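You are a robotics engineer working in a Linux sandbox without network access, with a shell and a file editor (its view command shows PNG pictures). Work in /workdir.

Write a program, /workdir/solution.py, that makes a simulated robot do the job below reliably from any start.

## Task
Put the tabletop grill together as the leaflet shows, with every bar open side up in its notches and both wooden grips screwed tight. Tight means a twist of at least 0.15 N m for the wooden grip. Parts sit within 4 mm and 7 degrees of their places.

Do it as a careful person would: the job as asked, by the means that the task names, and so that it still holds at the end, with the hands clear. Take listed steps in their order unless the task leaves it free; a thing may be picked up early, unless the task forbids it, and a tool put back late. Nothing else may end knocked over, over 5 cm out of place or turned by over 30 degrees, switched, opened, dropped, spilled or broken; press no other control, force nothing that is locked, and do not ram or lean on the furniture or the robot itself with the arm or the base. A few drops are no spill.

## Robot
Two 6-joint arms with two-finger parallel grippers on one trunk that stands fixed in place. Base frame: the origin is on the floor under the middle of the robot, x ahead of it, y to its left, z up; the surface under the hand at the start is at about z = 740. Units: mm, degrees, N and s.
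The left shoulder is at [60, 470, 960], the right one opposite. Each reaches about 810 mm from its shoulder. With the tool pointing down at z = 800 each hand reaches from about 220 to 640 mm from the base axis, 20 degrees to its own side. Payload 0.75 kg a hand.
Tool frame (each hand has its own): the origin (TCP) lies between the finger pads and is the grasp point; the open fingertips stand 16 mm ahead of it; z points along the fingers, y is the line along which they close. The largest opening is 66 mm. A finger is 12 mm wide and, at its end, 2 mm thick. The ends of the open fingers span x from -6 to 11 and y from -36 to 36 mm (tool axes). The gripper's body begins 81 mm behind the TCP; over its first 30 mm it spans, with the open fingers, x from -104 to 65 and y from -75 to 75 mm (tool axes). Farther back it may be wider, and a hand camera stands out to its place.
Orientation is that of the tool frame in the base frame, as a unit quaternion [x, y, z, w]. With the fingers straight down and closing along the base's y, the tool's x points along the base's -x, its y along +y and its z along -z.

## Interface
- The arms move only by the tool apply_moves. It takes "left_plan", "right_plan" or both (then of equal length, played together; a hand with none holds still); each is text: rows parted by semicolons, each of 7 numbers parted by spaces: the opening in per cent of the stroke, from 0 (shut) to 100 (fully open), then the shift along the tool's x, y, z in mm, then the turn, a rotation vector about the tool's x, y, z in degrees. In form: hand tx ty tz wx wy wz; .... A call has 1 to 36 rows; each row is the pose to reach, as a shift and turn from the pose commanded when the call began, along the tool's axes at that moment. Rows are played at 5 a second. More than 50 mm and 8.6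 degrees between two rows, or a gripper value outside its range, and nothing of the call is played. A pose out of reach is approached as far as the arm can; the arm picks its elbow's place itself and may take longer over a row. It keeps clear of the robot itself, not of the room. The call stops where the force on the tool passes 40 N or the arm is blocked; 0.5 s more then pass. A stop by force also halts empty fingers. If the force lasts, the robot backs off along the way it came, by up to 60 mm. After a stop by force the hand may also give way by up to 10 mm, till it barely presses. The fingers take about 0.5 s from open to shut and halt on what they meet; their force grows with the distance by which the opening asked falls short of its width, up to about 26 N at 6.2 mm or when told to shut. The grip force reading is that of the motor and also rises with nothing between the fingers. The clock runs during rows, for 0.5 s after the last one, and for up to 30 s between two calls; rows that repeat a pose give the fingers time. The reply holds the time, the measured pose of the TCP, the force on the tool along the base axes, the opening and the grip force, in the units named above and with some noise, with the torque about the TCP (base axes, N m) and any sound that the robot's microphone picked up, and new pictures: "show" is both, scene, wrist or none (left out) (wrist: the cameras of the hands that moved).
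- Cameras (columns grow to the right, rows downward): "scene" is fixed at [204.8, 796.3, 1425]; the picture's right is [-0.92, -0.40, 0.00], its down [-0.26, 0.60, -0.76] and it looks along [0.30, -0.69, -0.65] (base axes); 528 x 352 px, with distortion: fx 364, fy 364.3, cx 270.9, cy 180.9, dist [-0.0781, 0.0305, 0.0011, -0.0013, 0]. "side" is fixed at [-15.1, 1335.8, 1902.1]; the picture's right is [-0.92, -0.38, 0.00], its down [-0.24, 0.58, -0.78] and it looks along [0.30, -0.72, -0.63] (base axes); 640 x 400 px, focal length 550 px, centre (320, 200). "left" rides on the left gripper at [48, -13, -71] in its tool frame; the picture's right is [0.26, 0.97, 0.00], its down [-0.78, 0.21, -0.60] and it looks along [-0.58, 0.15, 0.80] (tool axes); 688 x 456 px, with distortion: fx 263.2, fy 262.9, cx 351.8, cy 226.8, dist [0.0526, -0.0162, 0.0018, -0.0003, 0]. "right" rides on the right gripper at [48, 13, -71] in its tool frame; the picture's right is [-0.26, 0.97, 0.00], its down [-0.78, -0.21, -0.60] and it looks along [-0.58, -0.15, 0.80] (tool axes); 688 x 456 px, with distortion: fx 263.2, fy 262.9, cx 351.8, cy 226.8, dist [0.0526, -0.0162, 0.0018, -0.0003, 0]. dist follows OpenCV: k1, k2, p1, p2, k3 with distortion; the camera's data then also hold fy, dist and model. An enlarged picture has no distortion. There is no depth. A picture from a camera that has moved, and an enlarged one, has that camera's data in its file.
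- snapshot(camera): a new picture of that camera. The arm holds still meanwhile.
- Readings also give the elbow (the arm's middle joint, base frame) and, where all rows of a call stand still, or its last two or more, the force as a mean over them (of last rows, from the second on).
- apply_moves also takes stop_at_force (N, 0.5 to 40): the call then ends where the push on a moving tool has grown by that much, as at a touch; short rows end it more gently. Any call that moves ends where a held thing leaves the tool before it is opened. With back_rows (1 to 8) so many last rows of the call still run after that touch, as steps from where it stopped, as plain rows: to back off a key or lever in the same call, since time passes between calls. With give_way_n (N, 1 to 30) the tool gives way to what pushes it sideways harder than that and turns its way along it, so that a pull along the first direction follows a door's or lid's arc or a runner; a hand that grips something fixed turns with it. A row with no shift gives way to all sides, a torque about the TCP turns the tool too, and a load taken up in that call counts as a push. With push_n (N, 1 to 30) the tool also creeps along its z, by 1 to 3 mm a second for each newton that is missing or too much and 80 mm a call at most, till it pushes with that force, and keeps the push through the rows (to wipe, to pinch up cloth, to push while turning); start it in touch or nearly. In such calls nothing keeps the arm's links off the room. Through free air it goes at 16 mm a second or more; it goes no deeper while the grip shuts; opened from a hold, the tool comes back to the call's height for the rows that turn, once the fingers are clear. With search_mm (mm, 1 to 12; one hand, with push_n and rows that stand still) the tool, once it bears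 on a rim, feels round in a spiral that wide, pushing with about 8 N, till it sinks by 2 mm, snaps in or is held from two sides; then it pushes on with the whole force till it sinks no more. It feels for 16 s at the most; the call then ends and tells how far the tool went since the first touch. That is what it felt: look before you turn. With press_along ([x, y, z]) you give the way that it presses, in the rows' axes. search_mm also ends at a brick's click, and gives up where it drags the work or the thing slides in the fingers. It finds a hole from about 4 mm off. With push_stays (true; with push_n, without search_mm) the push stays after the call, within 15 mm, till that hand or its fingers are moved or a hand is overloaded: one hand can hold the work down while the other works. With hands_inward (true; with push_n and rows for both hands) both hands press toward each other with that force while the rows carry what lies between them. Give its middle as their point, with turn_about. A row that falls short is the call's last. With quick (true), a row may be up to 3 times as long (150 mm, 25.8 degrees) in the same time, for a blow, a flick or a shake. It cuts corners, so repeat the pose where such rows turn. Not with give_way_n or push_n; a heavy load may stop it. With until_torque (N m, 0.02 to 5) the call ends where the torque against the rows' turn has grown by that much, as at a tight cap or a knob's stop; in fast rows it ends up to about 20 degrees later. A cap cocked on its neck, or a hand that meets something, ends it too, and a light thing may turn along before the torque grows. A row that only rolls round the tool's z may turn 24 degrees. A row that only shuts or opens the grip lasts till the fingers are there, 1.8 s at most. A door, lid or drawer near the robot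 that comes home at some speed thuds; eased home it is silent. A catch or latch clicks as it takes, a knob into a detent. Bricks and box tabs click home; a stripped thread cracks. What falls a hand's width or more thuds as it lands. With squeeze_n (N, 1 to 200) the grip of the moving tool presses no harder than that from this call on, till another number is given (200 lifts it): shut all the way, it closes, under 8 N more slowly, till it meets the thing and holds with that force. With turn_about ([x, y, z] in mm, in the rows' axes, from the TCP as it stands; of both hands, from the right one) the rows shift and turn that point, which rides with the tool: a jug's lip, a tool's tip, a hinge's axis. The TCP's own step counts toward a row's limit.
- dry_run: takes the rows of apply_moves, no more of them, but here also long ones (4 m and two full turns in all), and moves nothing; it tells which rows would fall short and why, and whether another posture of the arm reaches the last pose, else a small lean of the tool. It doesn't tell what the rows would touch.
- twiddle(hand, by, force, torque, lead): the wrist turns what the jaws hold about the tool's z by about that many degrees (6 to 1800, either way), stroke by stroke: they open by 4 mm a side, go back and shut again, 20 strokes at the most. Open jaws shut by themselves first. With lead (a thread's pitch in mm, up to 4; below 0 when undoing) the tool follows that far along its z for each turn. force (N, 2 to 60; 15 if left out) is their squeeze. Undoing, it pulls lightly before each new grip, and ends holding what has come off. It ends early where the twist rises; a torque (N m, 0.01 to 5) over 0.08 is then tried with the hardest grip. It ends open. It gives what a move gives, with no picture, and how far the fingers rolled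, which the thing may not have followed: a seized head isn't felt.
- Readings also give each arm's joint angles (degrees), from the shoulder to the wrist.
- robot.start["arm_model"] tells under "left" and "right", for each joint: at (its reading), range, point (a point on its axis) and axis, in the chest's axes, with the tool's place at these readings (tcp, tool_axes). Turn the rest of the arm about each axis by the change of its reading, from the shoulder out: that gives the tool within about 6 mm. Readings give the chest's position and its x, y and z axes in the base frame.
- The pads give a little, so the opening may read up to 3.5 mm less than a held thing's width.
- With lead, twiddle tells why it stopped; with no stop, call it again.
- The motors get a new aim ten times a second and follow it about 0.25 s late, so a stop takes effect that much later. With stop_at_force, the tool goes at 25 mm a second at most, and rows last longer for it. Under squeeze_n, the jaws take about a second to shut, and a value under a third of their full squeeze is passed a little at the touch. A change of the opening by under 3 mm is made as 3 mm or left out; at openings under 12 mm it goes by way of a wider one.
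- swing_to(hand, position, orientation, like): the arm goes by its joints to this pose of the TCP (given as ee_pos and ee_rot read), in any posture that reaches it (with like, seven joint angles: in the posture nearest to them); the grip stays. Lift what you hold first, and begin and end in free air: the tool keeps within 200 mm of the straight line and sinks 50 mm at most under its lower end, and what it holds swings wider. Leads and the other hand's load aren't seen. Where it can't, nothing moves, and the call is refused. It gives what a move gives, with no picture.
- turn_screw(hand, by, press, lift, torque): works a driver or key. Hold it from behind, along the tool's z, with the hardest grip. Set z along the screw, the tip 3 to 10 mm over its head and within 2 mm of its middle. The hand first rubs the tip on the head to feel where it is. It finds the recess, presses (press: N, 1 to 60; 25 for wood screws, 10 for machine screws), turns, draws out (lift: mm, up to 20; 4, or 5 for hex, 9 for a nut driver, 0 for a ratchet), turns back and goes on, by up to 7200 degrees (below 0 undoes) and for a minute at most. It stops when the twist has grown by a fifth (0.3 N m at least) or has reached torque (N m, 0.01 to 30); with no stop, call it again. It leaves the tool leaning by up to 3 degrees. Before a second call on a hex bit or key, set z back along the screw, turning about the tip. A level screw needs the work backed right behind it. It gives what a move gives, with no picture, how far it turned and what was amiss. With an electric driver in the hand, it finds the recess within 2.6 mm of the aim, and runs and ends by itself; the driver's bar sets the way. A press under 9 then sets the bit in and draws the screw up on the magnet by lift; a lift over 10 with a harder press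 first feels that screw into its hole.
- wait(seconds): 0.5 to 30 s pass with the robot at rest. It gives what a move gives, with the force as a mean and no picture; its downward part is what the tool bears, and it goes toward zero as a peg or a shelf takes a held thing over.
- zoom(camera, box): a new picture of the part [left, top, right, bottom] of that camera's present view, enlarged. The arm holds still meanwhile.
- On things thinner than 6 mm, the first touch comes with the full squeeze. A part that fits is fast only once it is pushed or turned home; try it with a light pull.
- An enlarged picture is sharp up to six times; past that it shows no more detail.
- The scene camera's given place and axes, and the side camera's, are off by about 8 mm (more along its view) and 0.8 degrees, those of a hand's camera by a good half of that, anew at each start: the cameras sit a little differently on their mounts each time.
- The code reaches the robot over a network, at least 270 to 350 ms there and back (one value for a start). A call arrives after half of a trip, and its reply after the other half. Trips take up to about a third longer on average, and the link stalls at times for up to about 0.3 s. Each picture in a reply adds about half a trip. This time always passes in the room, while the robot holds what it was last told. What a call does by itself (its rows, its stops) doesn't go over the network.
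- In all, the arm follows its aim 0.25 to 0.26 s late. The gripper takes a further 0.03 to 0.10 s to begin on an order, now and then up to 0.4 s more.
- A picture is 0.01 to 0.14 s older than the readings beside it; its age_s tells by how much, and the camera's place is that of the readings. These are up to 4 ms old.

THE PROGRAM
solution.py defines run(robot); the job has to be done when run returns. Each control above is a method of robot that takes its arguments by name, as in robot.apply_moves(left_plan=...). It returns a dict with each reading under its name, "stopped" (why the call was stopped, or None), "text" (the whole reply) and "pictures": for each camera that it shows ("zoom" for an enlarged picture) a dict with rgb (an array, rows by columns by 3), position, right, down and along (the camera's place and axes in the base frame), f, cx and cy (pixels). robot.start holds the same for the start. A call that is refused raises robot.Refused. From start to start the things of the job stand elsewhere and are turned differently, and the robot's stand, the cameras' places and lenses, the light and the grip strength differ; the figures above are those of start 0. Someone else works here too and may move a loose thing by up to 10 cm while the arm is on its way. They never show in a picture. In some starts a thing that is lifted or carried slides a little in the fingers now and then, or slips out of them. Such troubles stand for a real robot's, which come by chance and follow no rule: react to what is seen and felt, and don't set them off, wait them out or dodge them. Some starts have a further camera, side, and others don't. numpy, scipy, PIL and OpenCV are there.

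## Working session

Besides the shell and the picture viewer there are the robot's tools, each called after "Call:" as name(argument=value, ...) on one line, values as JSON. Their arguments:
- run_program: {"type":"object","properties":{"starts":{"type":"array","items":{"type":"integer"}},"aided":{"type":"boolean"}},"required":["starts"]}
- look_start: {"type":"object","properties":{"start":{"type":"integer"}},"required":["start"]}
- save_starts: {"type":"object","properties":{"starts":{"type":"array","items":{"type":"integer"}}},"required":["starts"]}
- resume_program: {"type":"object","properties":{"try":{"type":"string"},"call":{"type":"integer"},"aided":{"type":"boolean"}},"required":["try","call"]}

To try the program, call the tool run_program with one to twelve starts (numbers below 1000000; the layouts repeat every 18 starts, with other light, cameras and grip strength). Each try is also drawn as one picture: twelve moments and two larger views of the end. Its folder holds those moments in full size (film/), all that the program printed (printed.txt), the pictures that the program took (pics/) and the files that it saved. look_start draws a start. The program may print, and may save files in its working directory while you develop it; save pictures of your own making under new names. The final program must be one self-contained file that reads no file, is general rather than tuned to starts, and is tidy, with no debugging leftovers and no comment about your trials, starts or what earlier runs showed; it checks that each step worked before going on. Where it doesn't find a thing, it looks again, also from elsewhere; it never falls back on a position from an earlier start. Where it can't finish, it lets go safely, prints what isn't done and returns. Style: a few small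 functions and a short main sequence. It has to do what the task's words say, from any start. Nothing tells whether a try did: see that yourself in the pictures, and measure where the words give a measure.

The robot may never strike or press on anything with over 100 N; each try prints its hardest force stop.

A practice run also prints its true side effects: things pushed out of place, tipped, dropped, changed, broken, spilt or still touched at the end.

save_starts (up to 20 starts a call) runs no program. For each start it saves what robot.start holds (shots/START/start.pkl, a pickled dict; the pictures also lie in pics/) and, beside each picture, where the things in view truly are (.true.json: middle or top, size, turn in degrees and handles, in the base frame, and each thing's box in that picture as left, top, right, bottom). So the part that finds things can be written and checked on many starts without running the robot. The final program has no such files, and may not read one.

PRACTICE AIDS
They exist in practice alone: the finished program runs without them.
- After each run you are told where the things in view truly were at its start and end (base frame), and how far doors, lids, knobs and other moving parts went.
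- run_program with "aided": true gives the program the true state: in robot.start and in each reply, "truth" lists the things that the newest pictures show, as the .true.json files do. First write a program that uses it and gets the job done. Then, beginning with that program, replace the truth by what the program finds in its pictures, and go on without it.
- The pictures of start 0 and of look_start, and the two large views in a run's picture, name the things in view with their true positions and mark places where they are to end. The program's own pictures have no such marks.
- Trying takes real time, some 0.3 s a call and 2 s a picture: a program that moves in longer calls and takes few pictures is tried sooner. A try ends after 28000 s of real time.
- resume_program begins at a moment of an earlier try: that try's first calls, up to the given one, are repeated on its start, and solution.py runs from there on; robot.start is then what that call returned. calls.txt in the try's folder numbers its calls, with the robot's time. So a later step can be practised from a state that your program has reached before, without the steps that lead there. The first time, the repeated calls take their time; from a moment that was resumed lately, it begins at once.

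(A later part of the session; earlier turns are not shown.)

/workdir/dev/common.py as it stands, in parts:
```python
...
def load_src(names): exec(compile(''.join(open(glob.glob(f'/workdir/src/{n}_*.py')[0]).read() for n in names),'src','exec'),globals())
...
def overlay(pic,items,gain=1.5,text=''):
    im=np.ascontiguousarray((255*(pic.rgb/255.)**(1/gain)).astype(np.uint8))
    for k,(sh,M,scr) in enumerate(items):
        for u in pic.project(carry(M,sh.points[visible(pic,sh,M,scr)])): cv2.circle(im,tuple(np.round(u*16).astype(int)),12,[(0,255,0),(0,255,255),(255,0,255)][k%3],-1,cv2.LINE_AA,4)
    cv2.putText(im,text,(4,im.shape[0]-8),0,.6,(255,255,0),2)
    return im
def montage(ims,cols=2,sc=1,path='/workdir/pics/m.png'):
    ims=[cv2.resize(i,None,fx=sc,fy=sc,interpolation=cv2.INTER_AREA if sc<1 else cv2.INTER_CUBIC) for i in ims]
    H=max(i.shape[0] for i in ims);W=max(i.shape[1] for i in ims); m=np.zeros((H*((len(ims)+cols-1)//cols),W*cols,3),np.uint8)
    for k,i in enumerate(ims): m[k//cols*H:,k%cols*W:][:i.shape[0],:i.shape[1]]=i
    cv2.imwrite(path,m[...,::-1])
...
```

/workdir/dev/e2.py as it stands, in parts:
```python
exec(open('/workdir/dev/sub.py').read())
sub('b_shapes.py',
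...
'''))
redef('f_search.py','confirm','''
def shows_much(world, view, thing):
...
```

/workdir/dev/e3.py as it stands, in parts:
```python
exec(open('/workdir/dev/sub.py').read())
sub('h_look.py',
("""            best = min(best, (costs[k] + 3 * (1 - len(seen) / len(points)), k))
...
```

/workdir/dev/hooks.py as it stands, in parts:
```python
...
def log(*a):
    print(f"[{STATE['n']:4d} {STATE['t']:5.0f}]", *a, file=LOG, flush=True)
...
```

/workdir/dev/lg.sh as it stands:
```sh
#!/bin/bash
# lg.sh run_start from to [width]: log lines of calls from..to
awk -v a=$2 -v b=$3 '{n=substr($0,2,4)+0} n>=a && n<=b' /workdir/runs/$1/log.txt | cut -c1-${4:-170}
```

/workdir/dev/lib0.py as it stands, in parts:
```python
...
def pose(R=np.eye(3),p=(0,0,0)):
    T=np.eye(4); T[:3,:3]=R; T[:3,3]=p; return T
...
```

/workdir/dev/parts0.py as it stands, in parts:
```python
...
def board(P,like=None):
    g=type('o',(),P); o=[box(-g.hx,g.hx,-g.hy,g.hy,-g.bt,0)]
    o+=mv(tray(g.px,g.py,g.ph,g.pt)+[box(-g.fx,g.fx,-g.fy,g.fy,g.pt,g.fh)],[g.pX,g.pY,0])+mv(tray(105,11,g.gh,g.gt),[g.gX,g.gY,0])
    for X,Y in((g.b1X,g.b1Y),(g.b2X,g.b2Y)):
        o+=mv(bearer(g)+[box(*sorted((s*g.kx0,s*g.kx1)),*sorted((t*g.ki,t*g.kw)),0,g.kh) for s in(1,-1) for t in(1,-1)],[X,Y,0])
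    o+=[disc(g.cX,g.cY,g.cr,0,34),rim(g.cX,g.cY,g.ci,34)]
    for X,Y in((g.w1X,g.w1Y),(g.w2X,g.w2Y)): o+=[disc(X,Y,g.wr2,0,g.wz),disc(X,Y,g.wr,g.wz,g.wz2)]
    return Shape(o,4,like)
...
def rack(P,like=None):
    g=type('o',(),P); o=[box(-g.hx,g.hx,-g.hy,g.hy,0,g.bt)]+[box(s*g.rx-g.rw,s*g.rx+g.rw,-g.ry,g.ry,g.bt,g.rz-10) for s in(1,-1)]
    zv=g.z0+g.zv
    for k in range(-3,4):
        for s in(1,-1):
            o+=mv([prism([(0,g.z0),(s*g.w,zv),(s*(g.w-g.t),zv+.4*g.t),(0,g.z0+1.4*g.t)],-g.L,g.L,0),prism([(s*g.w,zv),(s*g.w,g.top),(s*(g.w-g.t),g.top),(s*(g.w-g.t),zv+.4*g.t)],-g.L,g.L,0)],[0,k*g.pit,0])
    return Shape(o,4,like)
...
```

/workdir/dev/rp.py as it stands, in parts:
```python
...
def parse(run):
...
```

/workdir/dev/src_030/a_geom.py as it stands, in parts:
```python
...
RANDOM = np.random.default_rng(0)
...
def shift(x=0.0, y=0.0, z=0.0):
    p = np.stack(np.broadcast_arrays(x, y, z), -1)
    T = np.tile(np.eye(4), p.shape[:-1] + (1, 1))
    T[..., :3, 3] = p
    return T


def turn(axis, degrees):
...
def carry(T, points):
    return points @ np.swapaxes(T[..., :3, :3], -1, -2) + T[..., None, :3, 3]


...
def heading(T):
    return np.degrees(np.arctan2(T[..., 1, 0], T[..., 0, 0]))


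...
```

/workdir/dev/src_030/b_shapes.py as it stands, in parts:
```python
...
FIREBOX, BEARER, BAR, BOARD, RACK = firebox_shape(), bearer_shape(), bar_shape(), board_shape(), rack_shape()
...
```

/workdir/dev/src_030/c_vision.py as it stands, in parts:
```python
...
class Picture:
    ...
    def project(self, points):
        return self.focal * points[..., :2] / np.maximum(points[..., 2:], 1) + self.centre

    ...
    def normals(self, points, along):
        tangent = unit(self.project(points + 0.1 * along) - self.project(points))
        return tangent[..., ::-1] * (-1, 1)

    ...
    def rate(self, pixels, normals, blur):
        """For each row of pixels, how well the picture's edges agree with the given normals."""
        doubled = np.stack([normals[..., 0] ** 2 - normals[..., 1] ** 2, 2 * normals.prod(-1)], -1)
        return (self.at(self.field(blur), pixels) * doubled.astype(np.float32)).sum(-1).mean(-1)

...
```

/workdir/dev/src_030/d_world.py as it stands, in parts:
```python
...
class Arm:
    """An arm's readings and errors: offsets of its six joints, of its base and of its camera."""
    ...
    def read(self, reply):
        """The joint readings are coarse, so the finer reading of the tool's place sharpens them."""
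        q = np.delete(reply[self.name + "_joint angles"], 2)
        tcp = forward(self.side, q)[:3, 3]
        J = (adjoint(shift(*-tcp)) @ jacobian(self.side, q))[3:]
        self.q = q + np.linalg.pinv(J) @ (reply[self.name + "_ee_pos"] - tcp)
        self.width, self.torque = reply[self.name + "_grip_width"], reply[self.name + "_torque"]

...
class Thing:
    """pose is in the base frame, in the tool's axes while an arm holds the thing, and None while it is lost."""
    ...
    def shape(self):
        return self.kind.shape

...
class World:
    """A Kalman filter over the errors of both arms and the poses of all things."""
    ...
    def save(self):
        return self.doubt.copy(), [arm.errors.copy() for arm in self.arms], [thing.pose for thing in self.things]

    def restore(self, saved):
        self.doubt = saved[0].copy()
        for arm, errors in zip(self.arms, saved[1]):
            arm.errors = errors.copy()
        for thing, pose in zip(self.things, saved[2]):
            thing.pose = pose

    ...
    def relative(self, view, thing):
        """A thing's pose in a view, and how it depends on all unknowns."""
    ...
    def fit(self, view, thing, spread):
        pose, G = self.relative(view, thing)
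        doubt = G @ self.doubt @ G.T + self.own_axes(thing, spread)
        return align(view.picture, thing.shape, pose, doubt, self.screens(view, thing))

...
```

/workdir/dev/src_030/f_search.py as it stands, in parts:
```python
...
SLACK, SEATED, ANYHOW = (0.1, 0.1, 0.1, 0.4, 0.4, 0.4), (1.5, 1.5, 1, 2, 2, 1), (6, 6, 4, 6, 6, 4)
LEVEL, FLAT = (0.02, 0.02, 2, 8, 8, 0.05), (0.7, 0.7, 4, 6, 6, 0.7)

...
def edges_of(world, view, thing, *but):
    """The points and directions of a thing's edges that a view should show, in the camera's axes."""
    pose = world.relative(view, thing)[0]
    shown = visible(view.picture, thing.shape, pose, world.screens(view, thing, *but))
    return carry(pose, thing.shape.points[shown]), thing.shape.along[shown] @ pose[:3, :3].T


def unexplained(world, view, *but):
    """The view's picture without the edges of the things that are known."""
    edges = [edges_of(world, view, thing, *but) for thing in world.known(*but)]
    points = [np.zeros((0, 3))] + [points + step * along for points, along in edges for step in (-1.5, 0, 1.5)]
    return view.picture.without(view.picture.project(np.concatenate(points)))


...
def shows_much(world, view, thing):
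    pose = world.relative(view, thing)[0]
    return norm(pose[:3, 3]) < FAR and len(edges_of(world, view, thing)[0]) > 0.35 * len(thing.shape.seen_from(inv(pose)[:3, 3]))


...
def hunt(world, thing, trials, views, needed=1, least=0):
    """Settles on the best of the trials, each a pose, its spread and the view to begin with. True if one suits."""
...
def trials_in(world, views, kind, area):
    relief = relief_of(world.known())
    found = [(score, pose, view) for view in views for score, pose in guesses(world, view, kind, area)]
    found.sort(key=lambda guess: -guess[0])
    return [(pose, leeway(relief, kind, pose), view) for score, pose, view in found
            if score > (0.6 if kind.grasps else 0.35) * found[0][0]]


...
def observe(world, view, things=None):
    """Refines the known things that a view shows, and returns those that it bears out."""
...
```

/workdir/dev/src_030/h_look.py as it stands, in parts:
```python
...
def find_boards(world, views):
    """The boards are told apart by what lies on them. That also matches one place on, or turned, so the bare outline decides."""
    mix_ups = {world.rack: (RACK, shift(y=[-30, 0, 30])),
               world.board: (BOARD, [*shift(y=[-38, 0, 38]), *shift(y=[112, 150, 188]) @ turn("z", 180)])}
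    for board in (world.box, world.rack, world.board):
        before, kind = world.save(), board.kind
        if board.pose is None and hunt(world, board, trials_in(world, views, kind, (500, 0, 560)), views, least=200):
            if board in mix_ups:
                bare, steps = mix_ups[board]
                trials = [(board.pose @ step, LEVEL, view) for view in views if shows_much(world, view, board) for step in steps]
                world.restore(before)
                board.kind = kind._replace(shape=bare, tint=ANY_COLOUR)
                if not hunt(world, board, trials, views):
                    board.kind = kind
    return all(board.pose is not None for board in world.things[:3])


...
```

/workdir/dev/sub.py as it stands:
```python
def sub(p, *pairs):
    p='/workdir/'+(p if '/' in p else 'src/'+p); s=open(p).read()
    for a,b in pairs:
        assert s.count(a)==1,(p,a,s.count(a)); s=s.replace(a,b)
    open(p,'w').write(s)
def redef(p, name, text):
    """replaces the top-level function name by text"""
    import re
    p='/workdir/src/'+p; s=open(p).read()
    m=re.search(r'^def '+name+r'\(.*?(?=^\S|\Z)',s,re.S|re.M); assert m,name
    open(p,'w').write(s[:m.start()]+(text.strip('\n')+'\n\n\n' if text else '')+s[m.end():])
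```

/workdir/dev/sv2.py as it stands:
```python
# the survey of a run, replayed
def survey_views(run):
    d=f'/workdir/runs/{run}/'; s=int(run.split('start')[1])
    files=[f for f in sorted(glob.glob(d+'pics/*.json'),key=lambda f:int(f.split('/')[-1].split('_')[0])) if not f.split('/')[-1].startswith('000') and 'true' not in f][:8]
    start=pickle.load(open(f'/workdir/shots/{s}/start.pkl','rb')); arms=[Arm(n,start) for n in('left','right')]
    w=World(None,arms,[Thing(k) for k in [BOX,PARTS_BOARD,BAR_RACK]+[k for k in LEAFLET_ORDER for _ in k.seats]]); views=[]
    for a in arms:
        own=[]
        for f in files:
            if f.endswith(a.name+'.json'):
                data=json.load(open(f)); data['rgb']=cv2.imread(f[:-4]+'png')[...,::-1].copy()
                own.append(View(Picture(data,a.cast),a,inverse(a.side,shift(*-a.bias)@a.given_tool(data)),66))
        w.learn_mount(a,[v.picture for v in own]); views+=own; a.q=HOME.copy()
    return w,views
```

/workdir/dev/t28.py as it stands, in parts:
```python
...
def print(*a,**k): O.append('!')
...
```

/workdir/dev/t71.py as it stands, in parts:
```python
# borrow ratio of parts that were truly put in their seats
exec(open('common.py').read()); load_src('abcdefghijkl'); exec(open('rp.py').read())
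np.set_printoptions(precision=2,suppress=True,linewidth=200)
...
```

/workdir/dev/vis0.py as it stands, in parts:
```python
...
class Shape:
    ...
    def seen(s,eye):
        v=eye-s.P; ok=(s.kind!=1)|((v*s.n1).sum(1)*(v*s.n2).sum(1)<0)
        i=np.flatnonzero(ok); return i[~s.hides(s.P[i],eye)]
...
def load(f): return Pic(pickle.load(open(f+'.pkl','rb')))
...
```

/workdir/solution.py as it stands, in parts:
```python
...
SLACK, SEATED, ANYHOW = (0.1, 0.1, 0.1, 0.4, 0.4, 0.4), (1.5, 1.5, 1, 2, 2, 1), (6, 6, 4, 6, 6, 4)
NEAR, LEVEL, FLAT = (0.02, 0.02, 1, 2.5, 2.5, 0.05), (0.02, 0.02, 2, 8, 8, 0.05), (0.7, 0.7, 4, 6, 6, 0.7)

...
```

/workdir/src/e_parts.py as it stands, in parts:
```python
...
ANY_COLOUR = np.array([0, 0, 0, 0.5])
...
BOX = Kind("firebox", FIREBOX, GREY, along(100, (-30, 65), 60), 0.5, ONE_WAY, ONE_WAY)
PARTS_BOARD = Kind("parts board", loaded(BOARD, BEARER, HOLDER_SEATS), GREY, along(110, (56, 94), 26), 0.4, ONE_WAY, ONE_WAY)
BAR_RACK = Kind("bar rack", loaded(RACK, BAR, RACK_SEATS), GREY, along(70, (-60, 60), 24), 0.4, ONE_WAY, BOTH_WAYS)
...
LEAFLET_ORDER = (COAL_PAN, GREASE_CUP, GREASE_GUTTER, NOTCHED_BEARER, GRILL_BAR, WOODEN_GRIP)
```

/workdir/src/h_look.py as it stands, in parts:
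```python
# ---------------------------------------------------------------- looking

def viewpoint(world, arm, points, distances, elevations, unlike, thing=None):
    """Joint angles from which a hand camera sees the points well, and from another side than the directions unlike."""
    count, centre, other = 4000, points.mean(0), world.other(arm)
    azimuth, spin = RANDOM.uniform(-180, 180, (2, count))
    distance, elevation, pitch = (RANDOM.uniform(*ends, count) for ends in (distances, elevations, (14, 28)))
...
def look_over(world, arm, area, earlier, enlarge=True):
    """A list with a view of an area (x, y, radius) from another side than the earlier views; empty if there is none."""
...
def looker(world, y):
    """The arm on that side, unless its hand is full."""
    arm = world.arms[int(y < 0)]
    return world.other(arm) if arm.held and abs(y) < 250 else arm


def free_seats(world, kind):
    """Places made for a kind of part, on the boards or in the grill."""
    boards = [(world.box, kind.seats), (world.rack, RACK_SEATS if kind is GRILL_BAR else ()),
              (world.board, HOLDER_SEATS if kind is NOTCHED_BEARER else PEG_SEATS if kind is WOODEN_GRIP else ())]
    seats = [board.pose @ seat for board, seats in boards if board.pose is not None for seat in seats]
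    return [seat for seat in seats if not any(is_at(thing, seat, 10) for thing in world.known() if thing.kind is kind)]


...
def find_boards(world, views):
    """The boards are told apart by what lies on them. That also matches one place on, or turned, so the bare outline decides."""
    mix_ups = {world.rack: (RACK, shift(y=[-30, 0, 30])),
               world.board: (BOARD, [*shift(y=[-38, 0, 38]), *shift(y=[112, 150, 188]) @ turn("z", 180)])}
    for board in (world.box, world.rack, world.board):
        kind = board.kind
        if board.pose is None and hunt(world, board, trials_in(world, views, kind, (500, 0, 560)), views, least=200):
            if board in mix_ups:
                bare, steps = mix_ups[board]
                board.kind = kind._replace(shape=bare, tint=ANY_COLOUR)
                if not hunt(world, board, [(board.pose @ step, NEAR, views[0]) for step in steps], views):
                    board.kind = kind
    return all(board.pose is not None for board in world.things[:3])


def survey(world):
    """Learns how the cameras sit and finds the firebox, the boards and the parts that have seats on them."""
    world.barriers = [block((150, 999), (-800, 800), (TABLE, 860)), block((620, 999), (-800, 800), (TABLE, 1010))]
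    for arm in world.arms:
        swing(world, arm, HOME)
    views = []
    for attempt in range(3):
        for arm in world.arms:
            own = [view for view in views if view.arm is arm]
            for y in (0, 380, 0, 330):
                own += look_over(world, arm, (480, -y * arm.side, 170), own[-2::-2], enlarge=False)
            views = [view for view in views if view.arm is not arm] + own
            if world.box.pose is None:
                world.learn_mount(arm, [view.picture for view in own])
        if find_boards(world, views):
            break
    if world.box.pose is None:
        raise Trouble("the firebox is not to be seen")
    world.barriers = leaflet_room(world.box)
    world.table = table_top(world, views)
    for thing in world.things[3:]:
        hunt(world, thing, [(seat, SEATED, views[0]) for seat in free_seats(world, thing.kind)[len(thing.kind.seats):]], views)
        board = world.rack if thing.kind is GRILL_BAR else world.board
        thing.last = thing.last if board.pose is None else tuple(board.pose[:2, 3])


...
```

```bash
cd /workdir/dev; cat > t72.py <<'EOF'
exec(open('common.py').read()); load_src('abcdefghijkl'); exec(open('rp.py').read())
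np.set_printoptions(precision=2,suppress=True,linewidth=200)
calls,view,state=parse('030_start111')
R=[]; _b=borrows
def borrows(world, thing, views):
    rates = np.zeros(2)
    for view in views:
        points, along = edges_of(world, view, thing)
        for k, picture in enumerate((view.picture, unexplained(world, view, thing)) if len(points) else ()):
            rates[k] += picture.rate(picture.project(points)[None], picture.normals(points, along)[None], 1)[0]
    R.append(round(float(rates[1]/rates[0]),2)); return rates[1] < 0.45 * rates[0]
for n in (493,508,535):
  for rep in range(2):
    w=state(n); t=w.things[7]; t.pose=None; v=view(n); observe(w,v); R.clear()
    print(n,hunt(w,t,[(s,SEATED,v) for s in free_seats(w,t.kind)],[v]),R)
for n in (964,1001,1004,1028,1060,1063):
    w=state(950); v0=view(max(c for c in calls if c<950)); observe(w,v0); v=view(n); a=w.box.pose; m=observe(w,v); f=w.fit(v,w.box,SLACK)
    print(n,w.box in m,a[:2,3],w.box.pose[:2,3],f.count,f.quality)
EOF
cat > t67.py <<'EOF'
exec(open('common.py').read()); load_src('abcdefghijkl'); exec(open('sv2.py').read())
np.set_printoptions(precision=1,suppress=True,linewidth=200)
for job in sys.argv[1:]:
    s,seed=map(int,job.split(':')); RANDOM=np.random.default_rng(seed); t0=time.time()
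    w,views=survey_views(f'030_start{s}'); ok=find_boards(w,views); t1=time.time()
    for thing in w.things[3:]:
        hunt(w, thing, [(seat, SEATED, views[0]) for seat in free_seats(w, thing.kind)[len(thing.kind.seats):]], views)
    L=[l for l in open(f'/workdir/runs/030_start{s}/log.txt') if 'FOUND' in l][:3]
    print(job,ok,[(carry(b.pose,b.shape.middle[None])[0,:2],round(float(heading(b.pose)))) for b in w.things[:3] if b.pose is not None],''.join(t.kind.name[-3] if t.pose is not None else '.' for t in w.things[3:]),round(t1-t0),round(time.time()-t1),'|',[l.split('c=')[1].split(' tilt')[0] for l in L],flush=True)
EOF
(timeout 570 python3 t67.py 112:0 112:1 112:2 112:3 112:4 112:5 112:6 112:7 112:8 > /tmp/a0.txt 2>&1 &) ; python3 t72.py; timeout 480 python3 t67.py 108:0 111:0 114:0 115:0 117:0 122:0 123:0 > /tmp/a1.txt 2>&1; sleep 8; cat /tmp/a0.txt /tmp/a1.txt
```

```text
493 False [-0.12]
493 False [-0.06]
508 True [0.47, 0.16]
508 True [0.46]
535 False [0.03]
535 False [0.03]
964 True [444.1   82.94] [444.07  82.91] 563 0.7107986
1001 True [444.15  83.1 ] [443.92  83.23] 570 0.7531489
1004 True [444.13  83.1 ] [443.69  83.7 ] 631 0.8994995
1028 True [444.13  82.95] [443.68  83.23] 568 0.71785486
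1060 True [444.15  83.08] [443.8   83.29] 566 0.76915336
1063 True [444.1   82.95] [443.62  83.55] 601 0.80623865
112:0 True [(array([409. ,  12.8]), -23), (array([ 397.1, -294.1]), 0), (array([400.2, 353.9]), 152)] ...rrbbbbbbbr. 69 18 | ['[409.9   6.3 787.5] yaw=-23.5', '[ 397.4 -299.8  749.7] yaw=-0.1', '[397.9 337.1 751. ] yaw=151.7']
112:1 True [(array([407. ,  12.5]), -23), (array([ 395.5, -293.8]), 0), (array([398. , 353.3]), 152)] ...rrbbbbbbbr. 77 27 | ['[409.9   6.3 787.5] yaw=-23.5', '[ 397.4 -299.8  749.7] yaw=-0.1', '[397.9 337.1 751. ] yaw=151.7']
112:2 True [(array([407.3,  12.5]), -23), (array([ 395.8, -293.8]), 0), (array([398.2, 353.4]), 152)] ...rrbbbbbbbr. 76 20 | ['[409.9   6.3 787.5] yaw=-23.5', '[ 397.4 -299.8  749.7] yaw=-0.1', '[397.9 337.1 751. ] yaw=151.7']
112:3 True [(array([409.3,  13.1]), -24), (array([ 397.2, -293.8]), 0), (array([400.8, 354.4]), 151)] ...rrbbbbbbbr. 71 13 | ['[409.9   6.3 787.5] yaw=-23.5', '[ 397.4 -299.8  749.7] yaw=-0.1', '[397.9 337.1 751. ] yaw=151.7']
112:4 True [(array([410. ,  12.5]), -24), (array([ 397.7, -294.3]), 0), (array([401.7, 353.8]), 151)] ...rrbbbbbbbr. 59 23 | ['[409.9   6.3 787.5] yaw=-23.5', '[ 397.4 -299.8  749.7] yaw=-0.1', '[397.9 337.1 751. ] yaw=151.7']
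108:0 True [(array([521.4,  33.9]), -177), (array([ 508.8, -250.9]), -6), (array([540.6, 397.8]), 165)] ...rrbbbbbbbrr 75 20 | ['[518.6  27.7 787.5] yaw=-176.9', '[ 504.8 -257.1  749.7] yaw=-6.1', '[538.6 387.  751. ] yaw=164.0']
111:0 True [(array([619.1,  82.5]), -90), (array([ 542. , -250.9]), -2), (array([521.8, 447. ]), 173)] ...rrbbbbb..r. 58 15 | ['[619.   85.2 787.5] yaw=-90.2', '[ 542.1 -248.9  749.7] yaw=-1.8', '[517.3 422.4 751. ] yaw=173.6']
114:0 True [(array([427.5, -58.4]), 6), (array([ 406.9, -350.9]), -2), (array([323.9, 304.6]), -3)] ...rrbbbbbbbrr 73 15 | ['[425.6 -56.3 787.5] yaw=6.4', '[ 405.8 -348.6  749.7] yaw=-1.6', '[321.9 305.8 751. ] yaw=-2.6']
115:0 True [(array([420.9,  84.9]), 176), (array([ 398.8, -240.9]), 0), (array([343.9, 425.7]), 9)] ...rrbbbbbb.r. 68 14 | ['[421.3  79.1 787.5] yaw=175.6', '[ 398.3 -246.8  749.7] yaw=0.3', '[347.2 413.  751. ] yaw=8.7']
117:0 True [(array([417.6, -10.1]), -90), (array([ 393.2, -351.2]), -2), (array([462.9, 315.3]), 3)] ...rrbbbbbb.rr 65 17 | ['[418.4  -8.3 787.5] yaw=-90.1', '[ 394.5 -349.9  749.7] yaw=-1.8', '[462.1 316.3 751. ] yaw=3.3']
```

```bash
cd /workdir; for s in 108 111 112 114 115 117; do python3 - $s <<'EOF'
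import json,glob,sys
s=sys.argv[1]; seen={}
for f in glob.glob(f'/workdir/shots/{s}/pics/*.true.json'):
    for t in json.load(open(f))['things']: seen[t['name']+str(t['centre'])]=t
print(s,[(t['name'],t['centre'][:2]) for t in seen.values() if any(k in t['name'] for k in('rack','board','firebox'))], sorted(t['centre'][1] for t in seen.values() if 'bar' in t['name'] and 'rack' not in t['name']))
EOF
done; dev/lg.sh 030_start111 818 964 250 | grep -a "  see \|TROUBLE\|pick\|hunt.*c=\|PUT" | cut -c1-190
```

```text
108 [('grill firebox', [519.0, 34.0]), ('grill bar board', [538.0, 397.0])] [310.0, 339.0, 368.0, 397.0, 397.0, 426.0, 455.0, 484.0]
111 [('grill firebox', [616.0, 85.0]), ('grill parts board', [538.0, -248.0])] [334.0, 364.0, 394.0, 423.0, 453.0, 483.0, 545.0]
112 [('grill firebox', [412.0, 11.0]), ('grill parts board', [400.0, -295.0])] [272.0, 298.0, 325.0, 351.0, 377.0, 404.0, 430.0]
114 [('grill firebox', [428.0, -60.0]), ('grill parts board', [407.0, -352.0])] [213.0, 243.0, 273.0, 303.0, 333.0, 363.0, 393.0]
115 [('grill firebox', [424.0, 80.0]), ('grill bar board', [351.0, 415.0])] [326.0, 355.0, 385.0, 415.0, 415.0, 444.0, 474.0, 504.0]
117 [('grill firebox', [415.0, -10.0]), ('grill parts board', [392.0, -351.0])] [225.0, 255.0, 285.0, 315.0, 345.0, 375.0, 453.0]
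[ 829  1638]   see 827 left f275 firebox0:177/0.78/0.4 rack2:186/0.84/0.8 pan3:103/0.76/0.2 bar8:372/0.98/0.2 bar9:298/0.98/0.1 bar10:235/0.95/0.0 bar11:249/0.97/0.1 bar12:192/0.75/0.4 bar13
[ 829  1638]   see 829 right f1166 firebox0:142/0.76/0.3 rack2:87/0.96/0.4 pan3:65/0.72/0.2 bar8:118/0.74/0.1 bar9:73/0.82/0.3
[ 829  1638]   hunt grip15 2 c=[446.2 245.6 784.6] yaw=-60.7 tilt=0.1 seat0 [-0.04 -0.04  0.03 -0.7  -0.5   0.64]
[ 829  1638] PUT grip15 c=[446.2 245.6 784.6] yaw=-60.7 tilt=0.1 seat0 [-0.04 -0.04  0.03 -0.7  -0.5   0.64]
[ 833  1645]   see 833 left f524 firebox0:709/0.91/1.1 pan3:404/0.84/0.2 gutter5:403/0.98/0.2 bearer6:260/0.94/0.0 grip15:31/0.95/0.2 grip16:38/0.71/0.1
[ 836  1650]   see 836 right f548 firebox0:717/0.83/0.9 pan3:404/0.82/0.1 gutter5:432/0.89/0.4 bearer6:258/0.92/0.1 bar8:496/0.92/0.2 bar9:363/0.74/0.4 grip15:32/0.88/0.1 grip16:51/0.94/0.4
[ 839  1655]   see 839 left f445 firebox0:699/0.85/0.7 board1:121/0.48/1.1 pan3:392/0.87/0.3 cup4:76/0.88/0.1 gutter5:391/1.00/0.1 bearer6:209/0.92/0.2 grip15:96/0.79/0.4 grip16:96/0.83/0.4
[ 842  1659]   see 842 right f534 firebox0:807/0.87/0.4 board1:30/1.00/0.4 pan3:407/0.94/0.1 gutter5:357/0.92/0.2 bearer6:259/0.92/0.0 bar8:497/0.85/0.2 grip15:30/0.90/0.1 grip16:85/0.95/0.2
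[ 845  1664]   see 845 left f485 firebox0:773/0.84/0.3 board1:110/0.52/1.0 pan3:393/0.89/0.2 cup4:79/0.95/0.2 gutter5:426/1.00/0.1 bearer6:255/0.95/0.2 grip15:71/0.90/0.3 grip16:55/0.80/0.2
[ 848  1668]   see 848 right f558 firebox0:785/0.88/0.6 board1:64/1.00/0.2 pan3:405/0.79/0.2 gutter5:439/0.86/0.5 bearer6:262/0.93/0.1 bar8:497/0.98/0.2 bar9:494/0.97/0.1 grip15:49/0.83/0.1 
[ 851  1672]   see 851 right f471 firebox0:732/0.77/0.3 board1:97/1.00/0.4 pan3:329/0.89/0.1 gutter5:209/0.94/0.1 bearer6:263/0.94/0.1 grip15:26/0.62/0.1 grip16:83/1.00/0.2
[ 851  1672]   hunt bearer7 3 c=[514.8 -68.6 791. ] yaw=3.1 tilt=90.7
[ 854  1679]   see 854 right f475 firebox0:582/0.77/0.3 board1:100/1.00/0.6 pan3:331/0.74/0.1 gutter5:73/0.68/0.0 bearer6:202/0.83/0.0 grip16:95/0.97/0.2
[ 857  1686]   see 857 right f454 firebox0:425/0.87/0.5 board1:212/0.61/0.3 pan3:340/0.87/0.2 gutter5:137/0.95/0.2 bearer6:200/0.97/0.1 grip16:76/0.99/0.2
[ 857  1686]   hunt bearer7 10 c=[518.2 -61.5 761.4] yaw=179.2 tilt=91.4
[ 857  1686] TROUBLE the fingers cannot get at the bearer
[ 857  1686] TROUBLE the fingers cannot get at the bearer
[ 862  1715]   see 862 right f275 firebox0:205/0.67/0.7 board1:29/1.00/0.4 bearer7:190/0.44/0.1 grip16:96/0.89/0.1
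[ 873  1731] TROUBLE no bearer could be taken to its place
[ 876  1735]   see 876 right f463 firebox0!:581/0.35/3.6 board1:223/0.99/0.5 pan3!:325/0.51/1.6 cup4:54/0.46/0.3 gutter5!:356/0.54/0.6 bearer6!:169/0.35/0.3 grip16!:76/0.14/0.0
[ 876  1735]   hunt bearer7 3 c=[420.9  78.  830.6] yaw=-89.4 tilt=1.4 seat1 [-1.47 -0.02  1.4  -0.41  8.65 -0.01]
[ 876  1735] pick bearer7 c=[420.9  78.  830.6] yaw=-89.4 tilt=1.4 seat1 [-1.47 -0.02  1.4  -0.41  8.65 -0.01]
[ 879  1744]   see 879 left f275 firebox0!:342/0.34/1.7 board1:235/0.92/0.9 pan3!:194/0.36/0.8 gutter5!:222/0.49/0.3 bearer6!:125/0.27/0.2 bearer7!:149/0.35/2.6 grip16!:42/0.35/0.0
[ 881  1746]   see 881 left f398 firebox0!:325/0.27/1.3 board1:107/0.66/0.1 pan3!:196/0.34/0.9 gutter5!:224/0.50/0.2 bearer6!:127/0.23/0.4 bearer7!:151/0.29/2.2 grip16!:47/0.24/0.1
[ 881  1746]   see 881 left f398 firebox0!:349/0.27/1.4 board1:109/0.66/0.1 pan3!:284/0.39/1.0 gutter5!:224/0.51/0.2 bearer6!:127/0.23/0.3 grip16!:50/0.25/0.1
[ 881  1746]   hunt bearer7 3 c=[418.2  77.9 830.6] yaw=-89.3 tilt=0.6 seat1 [ 0.48 -0.27  1.5  -0.27  6.78  0.06]
[ 889  1758] TROUBLE the fingers shut to 0.0 mm on the bearer
[ 892  1762]   see 892 left f465 firebox0!:563/0.46/3.8 board1:60/0.67/0.2 pan3!:428/0.39/1.9 gutter5!:281/0.41/1.2 bearer6!:260/0.41/0.5 grip16!:33/0.20/0.1
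[ 892  1762]   see 892 left f465 firebox0!:602/0.38/2.4 board1:60/0.67/0.1 gutter5!:272/0.45/0.8 bearer6!:260/0.41/0.4 grip16!:35/0.18/0.1
[ 892  1762]   hunt pan3 1 c=[459.9  86.5 807.8] yaw=-89.3 tilt=0.3 seat0 [ 0.08 -0.21  1.48 -9.43 -1.79 -1.04]
[ 895  1767]   see 895 left f501 firebox0!:419/0.49/2.0 pan3:369/0.96/0.5 cup4:31/0.28/0.0 gutter5!:439/0.53/0.2 bearer6!:123/0.34/1.0
[ 895  1767]   see 895 left f501 firebox0!:496/0.44/1.9 pan3:369/0.96/0.2 cup4:121/0.27/0.3 bearer6!:123/0.32/0.7
[ 895  1767]   hunt gutter5 1 c=[371.9  84.2 826.3] yaw=90.9 tilt=1.5 seat0 [-1.45  0.1   1.69  6.07  2.06 -0.24]
[ 898  1772]   see 898 left f486 firebox0!:621/0.36/2.5 pan3:402/0.94/0.2 gutter5:212/0.80/0.2 bearer6:264/0.43/0.1 grip15!:30/0.00/0.0 grip16!:46/0.34/0.2
[ 901  1776]   see 901 left f453 firebox0!:817/0.41/1.6 pan3:407/0.85/0.3 cup4:61/0.56/0.0 gutter5:438/0.89/0.2 bearer6!:259/0.37/0.1 grip15!:47/0.03/0.0 grip16!:46/0.30/0.0
[ 901  1776]   hunt bearer7 3 c=[501.6  98.  855.5] yaw=92.4 tilt=5.1 seat0 [-1.19 -4.97  3.1  23.26  9.88 25.  ]
[ 904  1782]   see 904 left f473 firebox0!:682/0.35/1.9 pan3:406/0.78/0.4 gutter5:183/0.94/0.2 bearer6!:251/0.41/0.0 grip15!:89/0.08/0.1
[ 908  1792]   see 908 left f433 firebox0!:699/0.37/2.8 board1:61/0.52/0.7 rack2:72/0.88/0.7 pan3:403/0.90/0.4 cup4:46/0.38/0.0 gutter5:339/1.00/0.3 bearer6!:226/0.32/0.1 bar8:174/0.96/0.7 b
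[ 911  1803]   see 911 left f426 firebox0!:752/0.43/2.4 board1:186/0.73/1.0 rack2:87/0.48/1.2 pan3:393/0.92/0.8 cup4:37/0.43/0.0 gutter5:297/0.97/0.4 bearer6!:255/0.32/0.3 bar8:339/0.95/0.6 
[ 911  1803]   hunt bearer7 3 c=[493.7  88.  843.8] yaw=89.5 tilt=85.1 seat0 [85.08  2.93 -2.25 11.28 36.42 30.15]
[ 914  1814]   see 914 left f518 firebox0!:689/0.40/2.8 pan3:402/0.92/0.6 gutter5:168/0.92/0.1 bearer6!:225/0.38/0.4 grip15!:31/0.02/0.0
[ 918  1822]   see 918 left f440 firebox0!:705/0.35/2.0 board1:84/0.81/1.0 rack2:50/0.71/0.2 pan3:409/0.92/0.5 cup4:61/0.33/0.1 gutter5:374/0.97/0.2 bearer6!:216/0.32/0.0 grip15!:36/0.27/0.0
[ 918  1822]   hunt bearer7 9 c=[509.2  86.3 831.7] yaw=-89.1 tilt=0.2 seat0 [-0.13 -0.1   1.67 -9.91 -2.51  1.04]
[ 918  1822] pick bearer7 c=[509.2  86.3 831.7] yaw=-89.1 tilt=0.2 seat0 [-0.13 -0.1   1.67 -9.91 -2.51  1.04]
[ 921  1834]   see 921 left f275 firebox0!:214/0.37/1.1 board1:206/0.86/1.0 pan3:228/0.86/0.2 gutter5:98/0.91/0.1 bearer6:110/0.52/0.1 bearer7:137/0.94/0.5
[ 927  1842] picked w 3.5 [ 0.    0.14  0.    0.16  0.   -1.33]
[ 930  1846]   see 930 left f275 firebox0:44/0.79/0.4 pan3:137/0.79/0.8 cup4:30/0.84/0.1 gutter5:144/0.95/0.1 bearer6!:65/0.18/0.1 bearer7:49/0.87/0.7
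[ 933  1853]   see 933 right f583 firebox0!:527/0.37/1.2 board1:55/0.49/1.3 rack2:65/0.79/1.7 pan3:176/0.64/0.9 cup4:124/0.38/0.1 gutter5:381/0.78/0.4 bearer6!:118/0.12/0.1 bearer7:214/0.85/
[ 958  1879] TROUBLE the bearer does not go in
[ 961  1883]   see 961 left f275 firebox0:55/0.56/0.2 pan3:136/0.73/0.3 cup4:30/0.48/0.1 gutter5:145/0.77/0.1 bearer6!:70/0.32/0.2 bearer7!:48/0.35/1.1
[ 964  1888]   see 964 right f469 firebox0!:459/0.44/2.6 board1:114/0.81/0.3 rack2:26/0.90/0.2 pan3!:53/0.38/0.3 cup4:124/0.39/0.2 gutter5:365/0.76/0.2 bearer6!:121/0.25/0.1 bearer7:218/0.79
```

```bash
cd /workdir/dev; cat > t72.py <<'EOF'
exec(open('common.py').read()); load_src('abcdefghijkl'); exec(open('rp.py').read())
np.set_printoptions(precision=2,suppress=True,linewidth=200)
calls,view,state=parse('030_start111')
for n in (876,879,881,892,895,964,1004):
    w=state(850)
    for k in (839,842,845,848,857): observe(w,view(k))
    v=view(n); a=w.box.pose; m=observe(w,v); f=w.fit(v,w.box,SLACK)
    print(n,[t.kind.name for t in m],a[:2,3],w.box.pose[:2,3],f.count,f.quality)
EOF
cat > t73.py <<'EOF'
exec(open('common.py').read()); load_src('abcdefghijkl'); exec(open('sv2.py').read())
np.set_printoptions(precision=1,suppress=True,linewidth=200)
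_c=confirm
def confirm(world,thing,pose,spread,vs,needed):
    e=_c(world,thing,pose,spread,vs,needed)
    if thing is w.rack and (e or thing.shape is RACK): print('   ',thing.shape is RACK,pose[:2,3],thing.pose[:2,3],round(e),[(f.count,round(float(f.quality),2)) for v in vs for f in [shows_much(w,v,thing) and w.fit(v,thing,SLACK)] if f],w.box.pose[:2,3])
    return e
for job in sys.argv[1:]:
    s,seed=map(int,job.split(':')); RANDOM=np.random.default_rng(seed); t0=time.time()
    w,views=survey_views(f'030_start{s}'); ok=find_boards(w,views); print(job,w.box.pose[:2,3],w.rack.pose[:2,3],w.arms[0].errors)
    montage([overlay(v.picture,[(b.shape,w.relative(v,b)[0],[]) for b in w.things[:3]]) for v in views[:4]],2,1,f'/workdir/pics/s{s}.png')
EOF
(python3 t73.py 111:0 > /tmp/a0.txt 2>&1 &) ; python3 t72.py; python3 t73.py 115:0;  cat /tmp/a0.txt
```

```text
876 ['firebox', 'parts board', 'coal pan', 'grease cup', 'grease gutter', 'bearer', 'wooden grip'] [445.76  77.57] [443.24  87.15] 645 0.81306094
879 ['firebox', 'parts board', 'coal pan', 'grease gutter', 'bearer', 'wooden grip'] [445.76  77.56] [444.25  86.46] 297 0.7809124
881 ['firebox', 'parts board', 'coal pan', 'grease gutter', 'bearer', 'wooden grip'] [445.74  77.56] [444.22  86.02] 297 0.9373119
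892 ['firebox', 'parts board', 'coal pan', 'grease gutter', 'bearer', 'wooden grip'] [445.76  77.56] [443.73  86.29] 473 0.9023198
895 ['firebox', 'coal pan', 'grease gutter', 'bearer'] [445.75  77.56] [444.    83.26] 326 0.8574191
964 ['parts board', 'bar rack', 'grease cup', 'grease gutter', 'bar'] [445.75  77.56] [445.58  77.72] 555 0.34699717
1004 ['firebox', 'parts board', 'bar rack', 'coal pan', 'grease gutter', 'wooden grip', 'wooden grip'] [445.75  77.56] [443.31  84.66] 635 0.8992896
    False [346.1 415.4] [347.1 416.5] 1222 [(1600, 0.76), (1322, 0.7)] [421.5  80.4]
    False [355.9 415.5] [347.8 414.5] 1288 [(1418, 0.73), (1618, 0.79)] [421.3  81. ]
    False [351.  386.9] [349.7 397.9] 1301 [(1673, 0.76), (1491, 0.71)] [421.1  80.4]
    False [343.9 426.5] [346.8 417.2] 1253 [(1600, 0.76), (1321, 0.72)] [421.5  81. ]
    False [352.4 384.9] [351.4 385. ] 1199 [(1521, 0.68), (1694, 0.7)] [420.8  81.1]
    False [359.3 415. ] [348.4 414.5] 1267 [(1421, 0.7), (1619, 0.79)] [421.3  80.9]
    True [354.2 368.3] [353.9 370.5] 128 [(215, 0.66), (267, 0.52)] [421.1  79.3]
    True [349.7 397.9] [349.2 401.5] 172 [(211, 0.73), (254, 0.67)] [421.1  78.6]
    True [345.1 427.6] [345.3 423.3] 232 [(204, 0.87), (244, 0.82)] [421.1  82.4]
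115:0 [421.5  82. ] [345.3 422.9] [-0.5  0.  -0.1  0.3  1.3  1.7  0.  -0.   0.  -0.9  0.1  0.5  0.2  0.3 -0.1 -2.6  1.  -8.3]
    False [519.3 425. ] [519.5 425.5] 1286 [(1530, 0.66), (1588, 0.78)] [621.3  87.1]
    False [515.8 395.5] [516.4 394.9] 1194 [(1588, 0.66), (1595, 0.76)] [621.5  87.1]
    False [518.4 422.1] [519.4 425.3] 1306 [(1588, 0.79), (1530, 0.64)] [621.2  86.9]
    False [505.  396.8] [515.6 396.1] 1186 [(1528, 0.63), (1594, 0.76)] [620.9  87.3]
    False [510.2 424.8] [518.9 425.5] 1296 [(1588, 0.78), (1532, 0.65)] [620.8  87.2]
    False [516.4 407.9] [519.5 424.3] 1339 [(1588, 0.78), (1532, 0.67)] [621.   85.9]
    True [522.9 454.1] [522.5 451.7] 166 [(194, 0.73), (235, 0.69)] [621.3  87.6]
    True [519.5 424.3] [519.7 424.3] 164 [(194, 0.95), (241, 0.51)] [620.9  86. ]
    True [516.1 394.4] [515.1 388.9] 115 [(171, 0.73), (198, 0.56)] [621.9  89.9]
111:0 [621.1  87.4] [522.4 451.5] [-1.4  0.  -0.1  3.4 -0.4  1.6 -0.1  0.1  0.   0.7  1.3 -0.   0.2  0.  -0.2 -3.5  1.2 -6.8]
```

View /workdir/pics/s111.png

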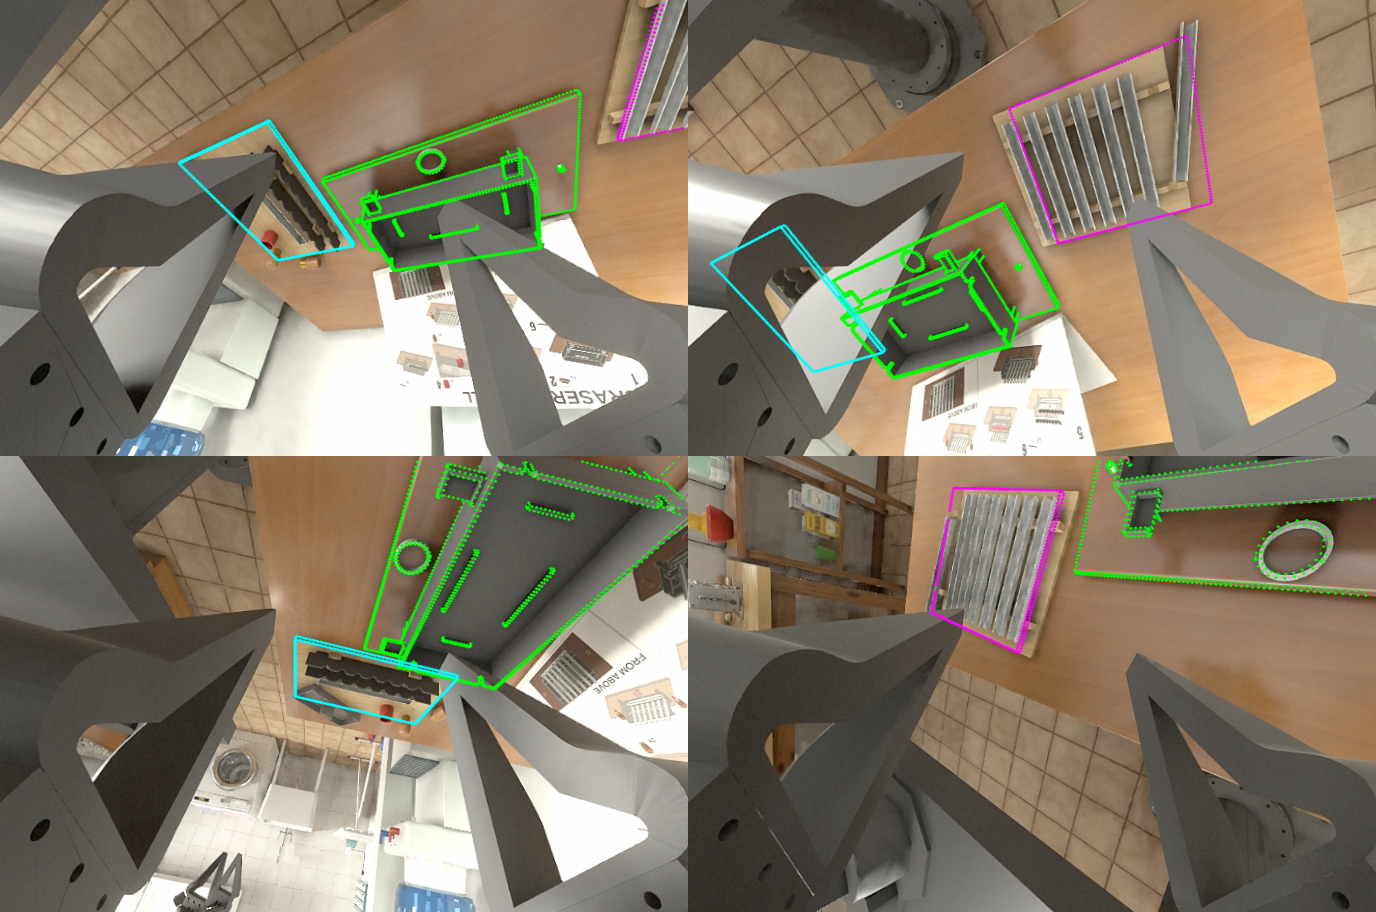

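```bash
cd /workdir; cat > /tmp/e.py <<'EOF'
exec(open('/workdir/dev/sub.py').read())
redef('h_look.py','find_boards','''
def find_board(world, board, views, bare, mix_ups):
    """A board is known by what lies on it. That also matches one place on, or turned, so its bare outline decides."""
    before, loaded = world.save(), board.kind
    if board.pose is None and hunt(world, board, trials_in(world, views, loaded, WHOLE_TABLE), views, least=200):
        guess, close = board.pose, []
        world.restore(before)
        for _ in range(2):
            close += look_over(world, looker(world, guess[1, 3]), (*guess[:2, 3], 170), close)
        views += close
        board.kind = loaded._replace(shape=bare, tint=ANY_COLOUR)
        if not hunt(world, board, [(guess @ step, LEVEL, view) for view in close for step in mix_ups], views[::-1]):
            board.kind = loaded


def find_boards(world, views):
    """True once the firebox, the rack of bars and the board with the other parts are found."""
    if world.box.pose is not None or hunt(world, world.box, trials_in(world, views, BOX, WHOLE_TABLE), views, least=200):
        find_board(world, world.rack, views, RACK, shift(y=[-30, 0, 30]))
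        find_board(world, world.board, views, BOARD, [*shift(y=[-38, 0, 38]), *shift(y=[112, 150, 188]) @ turn("z", 180)])
    return all(board.pose is not None for board in world.things[:3])
''')
sub('h_look.py',('''-- looking

''','''-- looking

WHOLE_TABLE = (500, 0, 560)


'''),('(seat, SEATED, views[0]) for seat in free_seats(world, thing.kind)[len(thing.kind.seats):]], views)','(seat, SEATED, views[-1]) for seat in free_seats(world, thing.kind)[len(thing.kind.seats):]], views[::-1])'))
sub('f_search.py',('NEAR, LEVEL, FLAT = (0.02, 0.02, 1, 2.5, 2.5, 0.05), ','LEVEL, FLAT = '))
sub('h_look.py',('before, loaded = world.save(), board.kind','before, kind = world.save(), board.kind'),('views, loaded, WHOLE','views, kind, WHOLE'),('loaded._replace','kind._replace'),('board.kind = loaded\n','board.kind = kind\n'))
EOF
python3 /tmp/e.py; cat > dev/survey_only.py <<'EOF'


def _run(robot):
    arms = [Arm(name, robot.start) for name in ("left", "right")]
    kinds = [BOX, PARTS_BOARD, BAR_RACK] + [kind for kind in LEAFLET_ORDER for _ in kind.seats]
    world = World(robot, arms, [Thing(kind) for kind in kinds])
    survey(world)
    print([(t.pose[:2, 3].round().tolist(), round(float(heading(t.pose)))) for t in world.things[:3] if t.pose is not None], "".join(t.kind.name[-3] if t.pose is not None else "." for t in world.things[3:]), [round(float(t.pose[1, 3])) for t in world.things[8:15] if t.pose is not None])
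EOF
dev/mk.sh dev/hooks.py dev/survey_only.py; sed -n '/^def survey/,/^def table_top/p' src/h_look.py
```

```text
2205 solution.py
def survey(world):
    """Learns how the cameras sit and finds the firebox, the boards and the parts that have seats on them."""
    world.barriers = [block((150, 999), (-800, 800), (TABLE, 860)), block((620, 999), (-800, 800), (TABLE, 1010))]
    for arm in world.arms:
        swing(world, arm, HOME)
    views = []
    for attempt in range(3):
        for arm in world.arms:
            own = [view for view in views if view.arm is arm]
            for y in (0, 380, 0, 330):
                own += look_over(world, arm, (480, -y * arm.side, 170), own[-2::-2], enlarge=False)
            views = [view for view in views if view.arm is not arm] + own
            if world.box.pose is None:
                world.learn_mount(arm, [view.picture for view in own])
        if find_boards(world, views):
            break
    if world.box.pose is None:
        raise Trouble("the firebox is not to be seen")
    world.barriers = leaflet_room(world.box)
    world.table = table_top(world, views)
    for thing in world.things[3:]:
        hunt(world, thing, [(seat, SEATED, views[-1]) for seat in free_seats(world, thing.kind)[len(thing.kind.seats):]], views[::-1])
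        board = world.rack if thing.kind is GRILL_BAR else world.board
        thing.last = thing.last if board.pose is None else tuple(board.pose[:2, 3])


def table_top(world, views):
```

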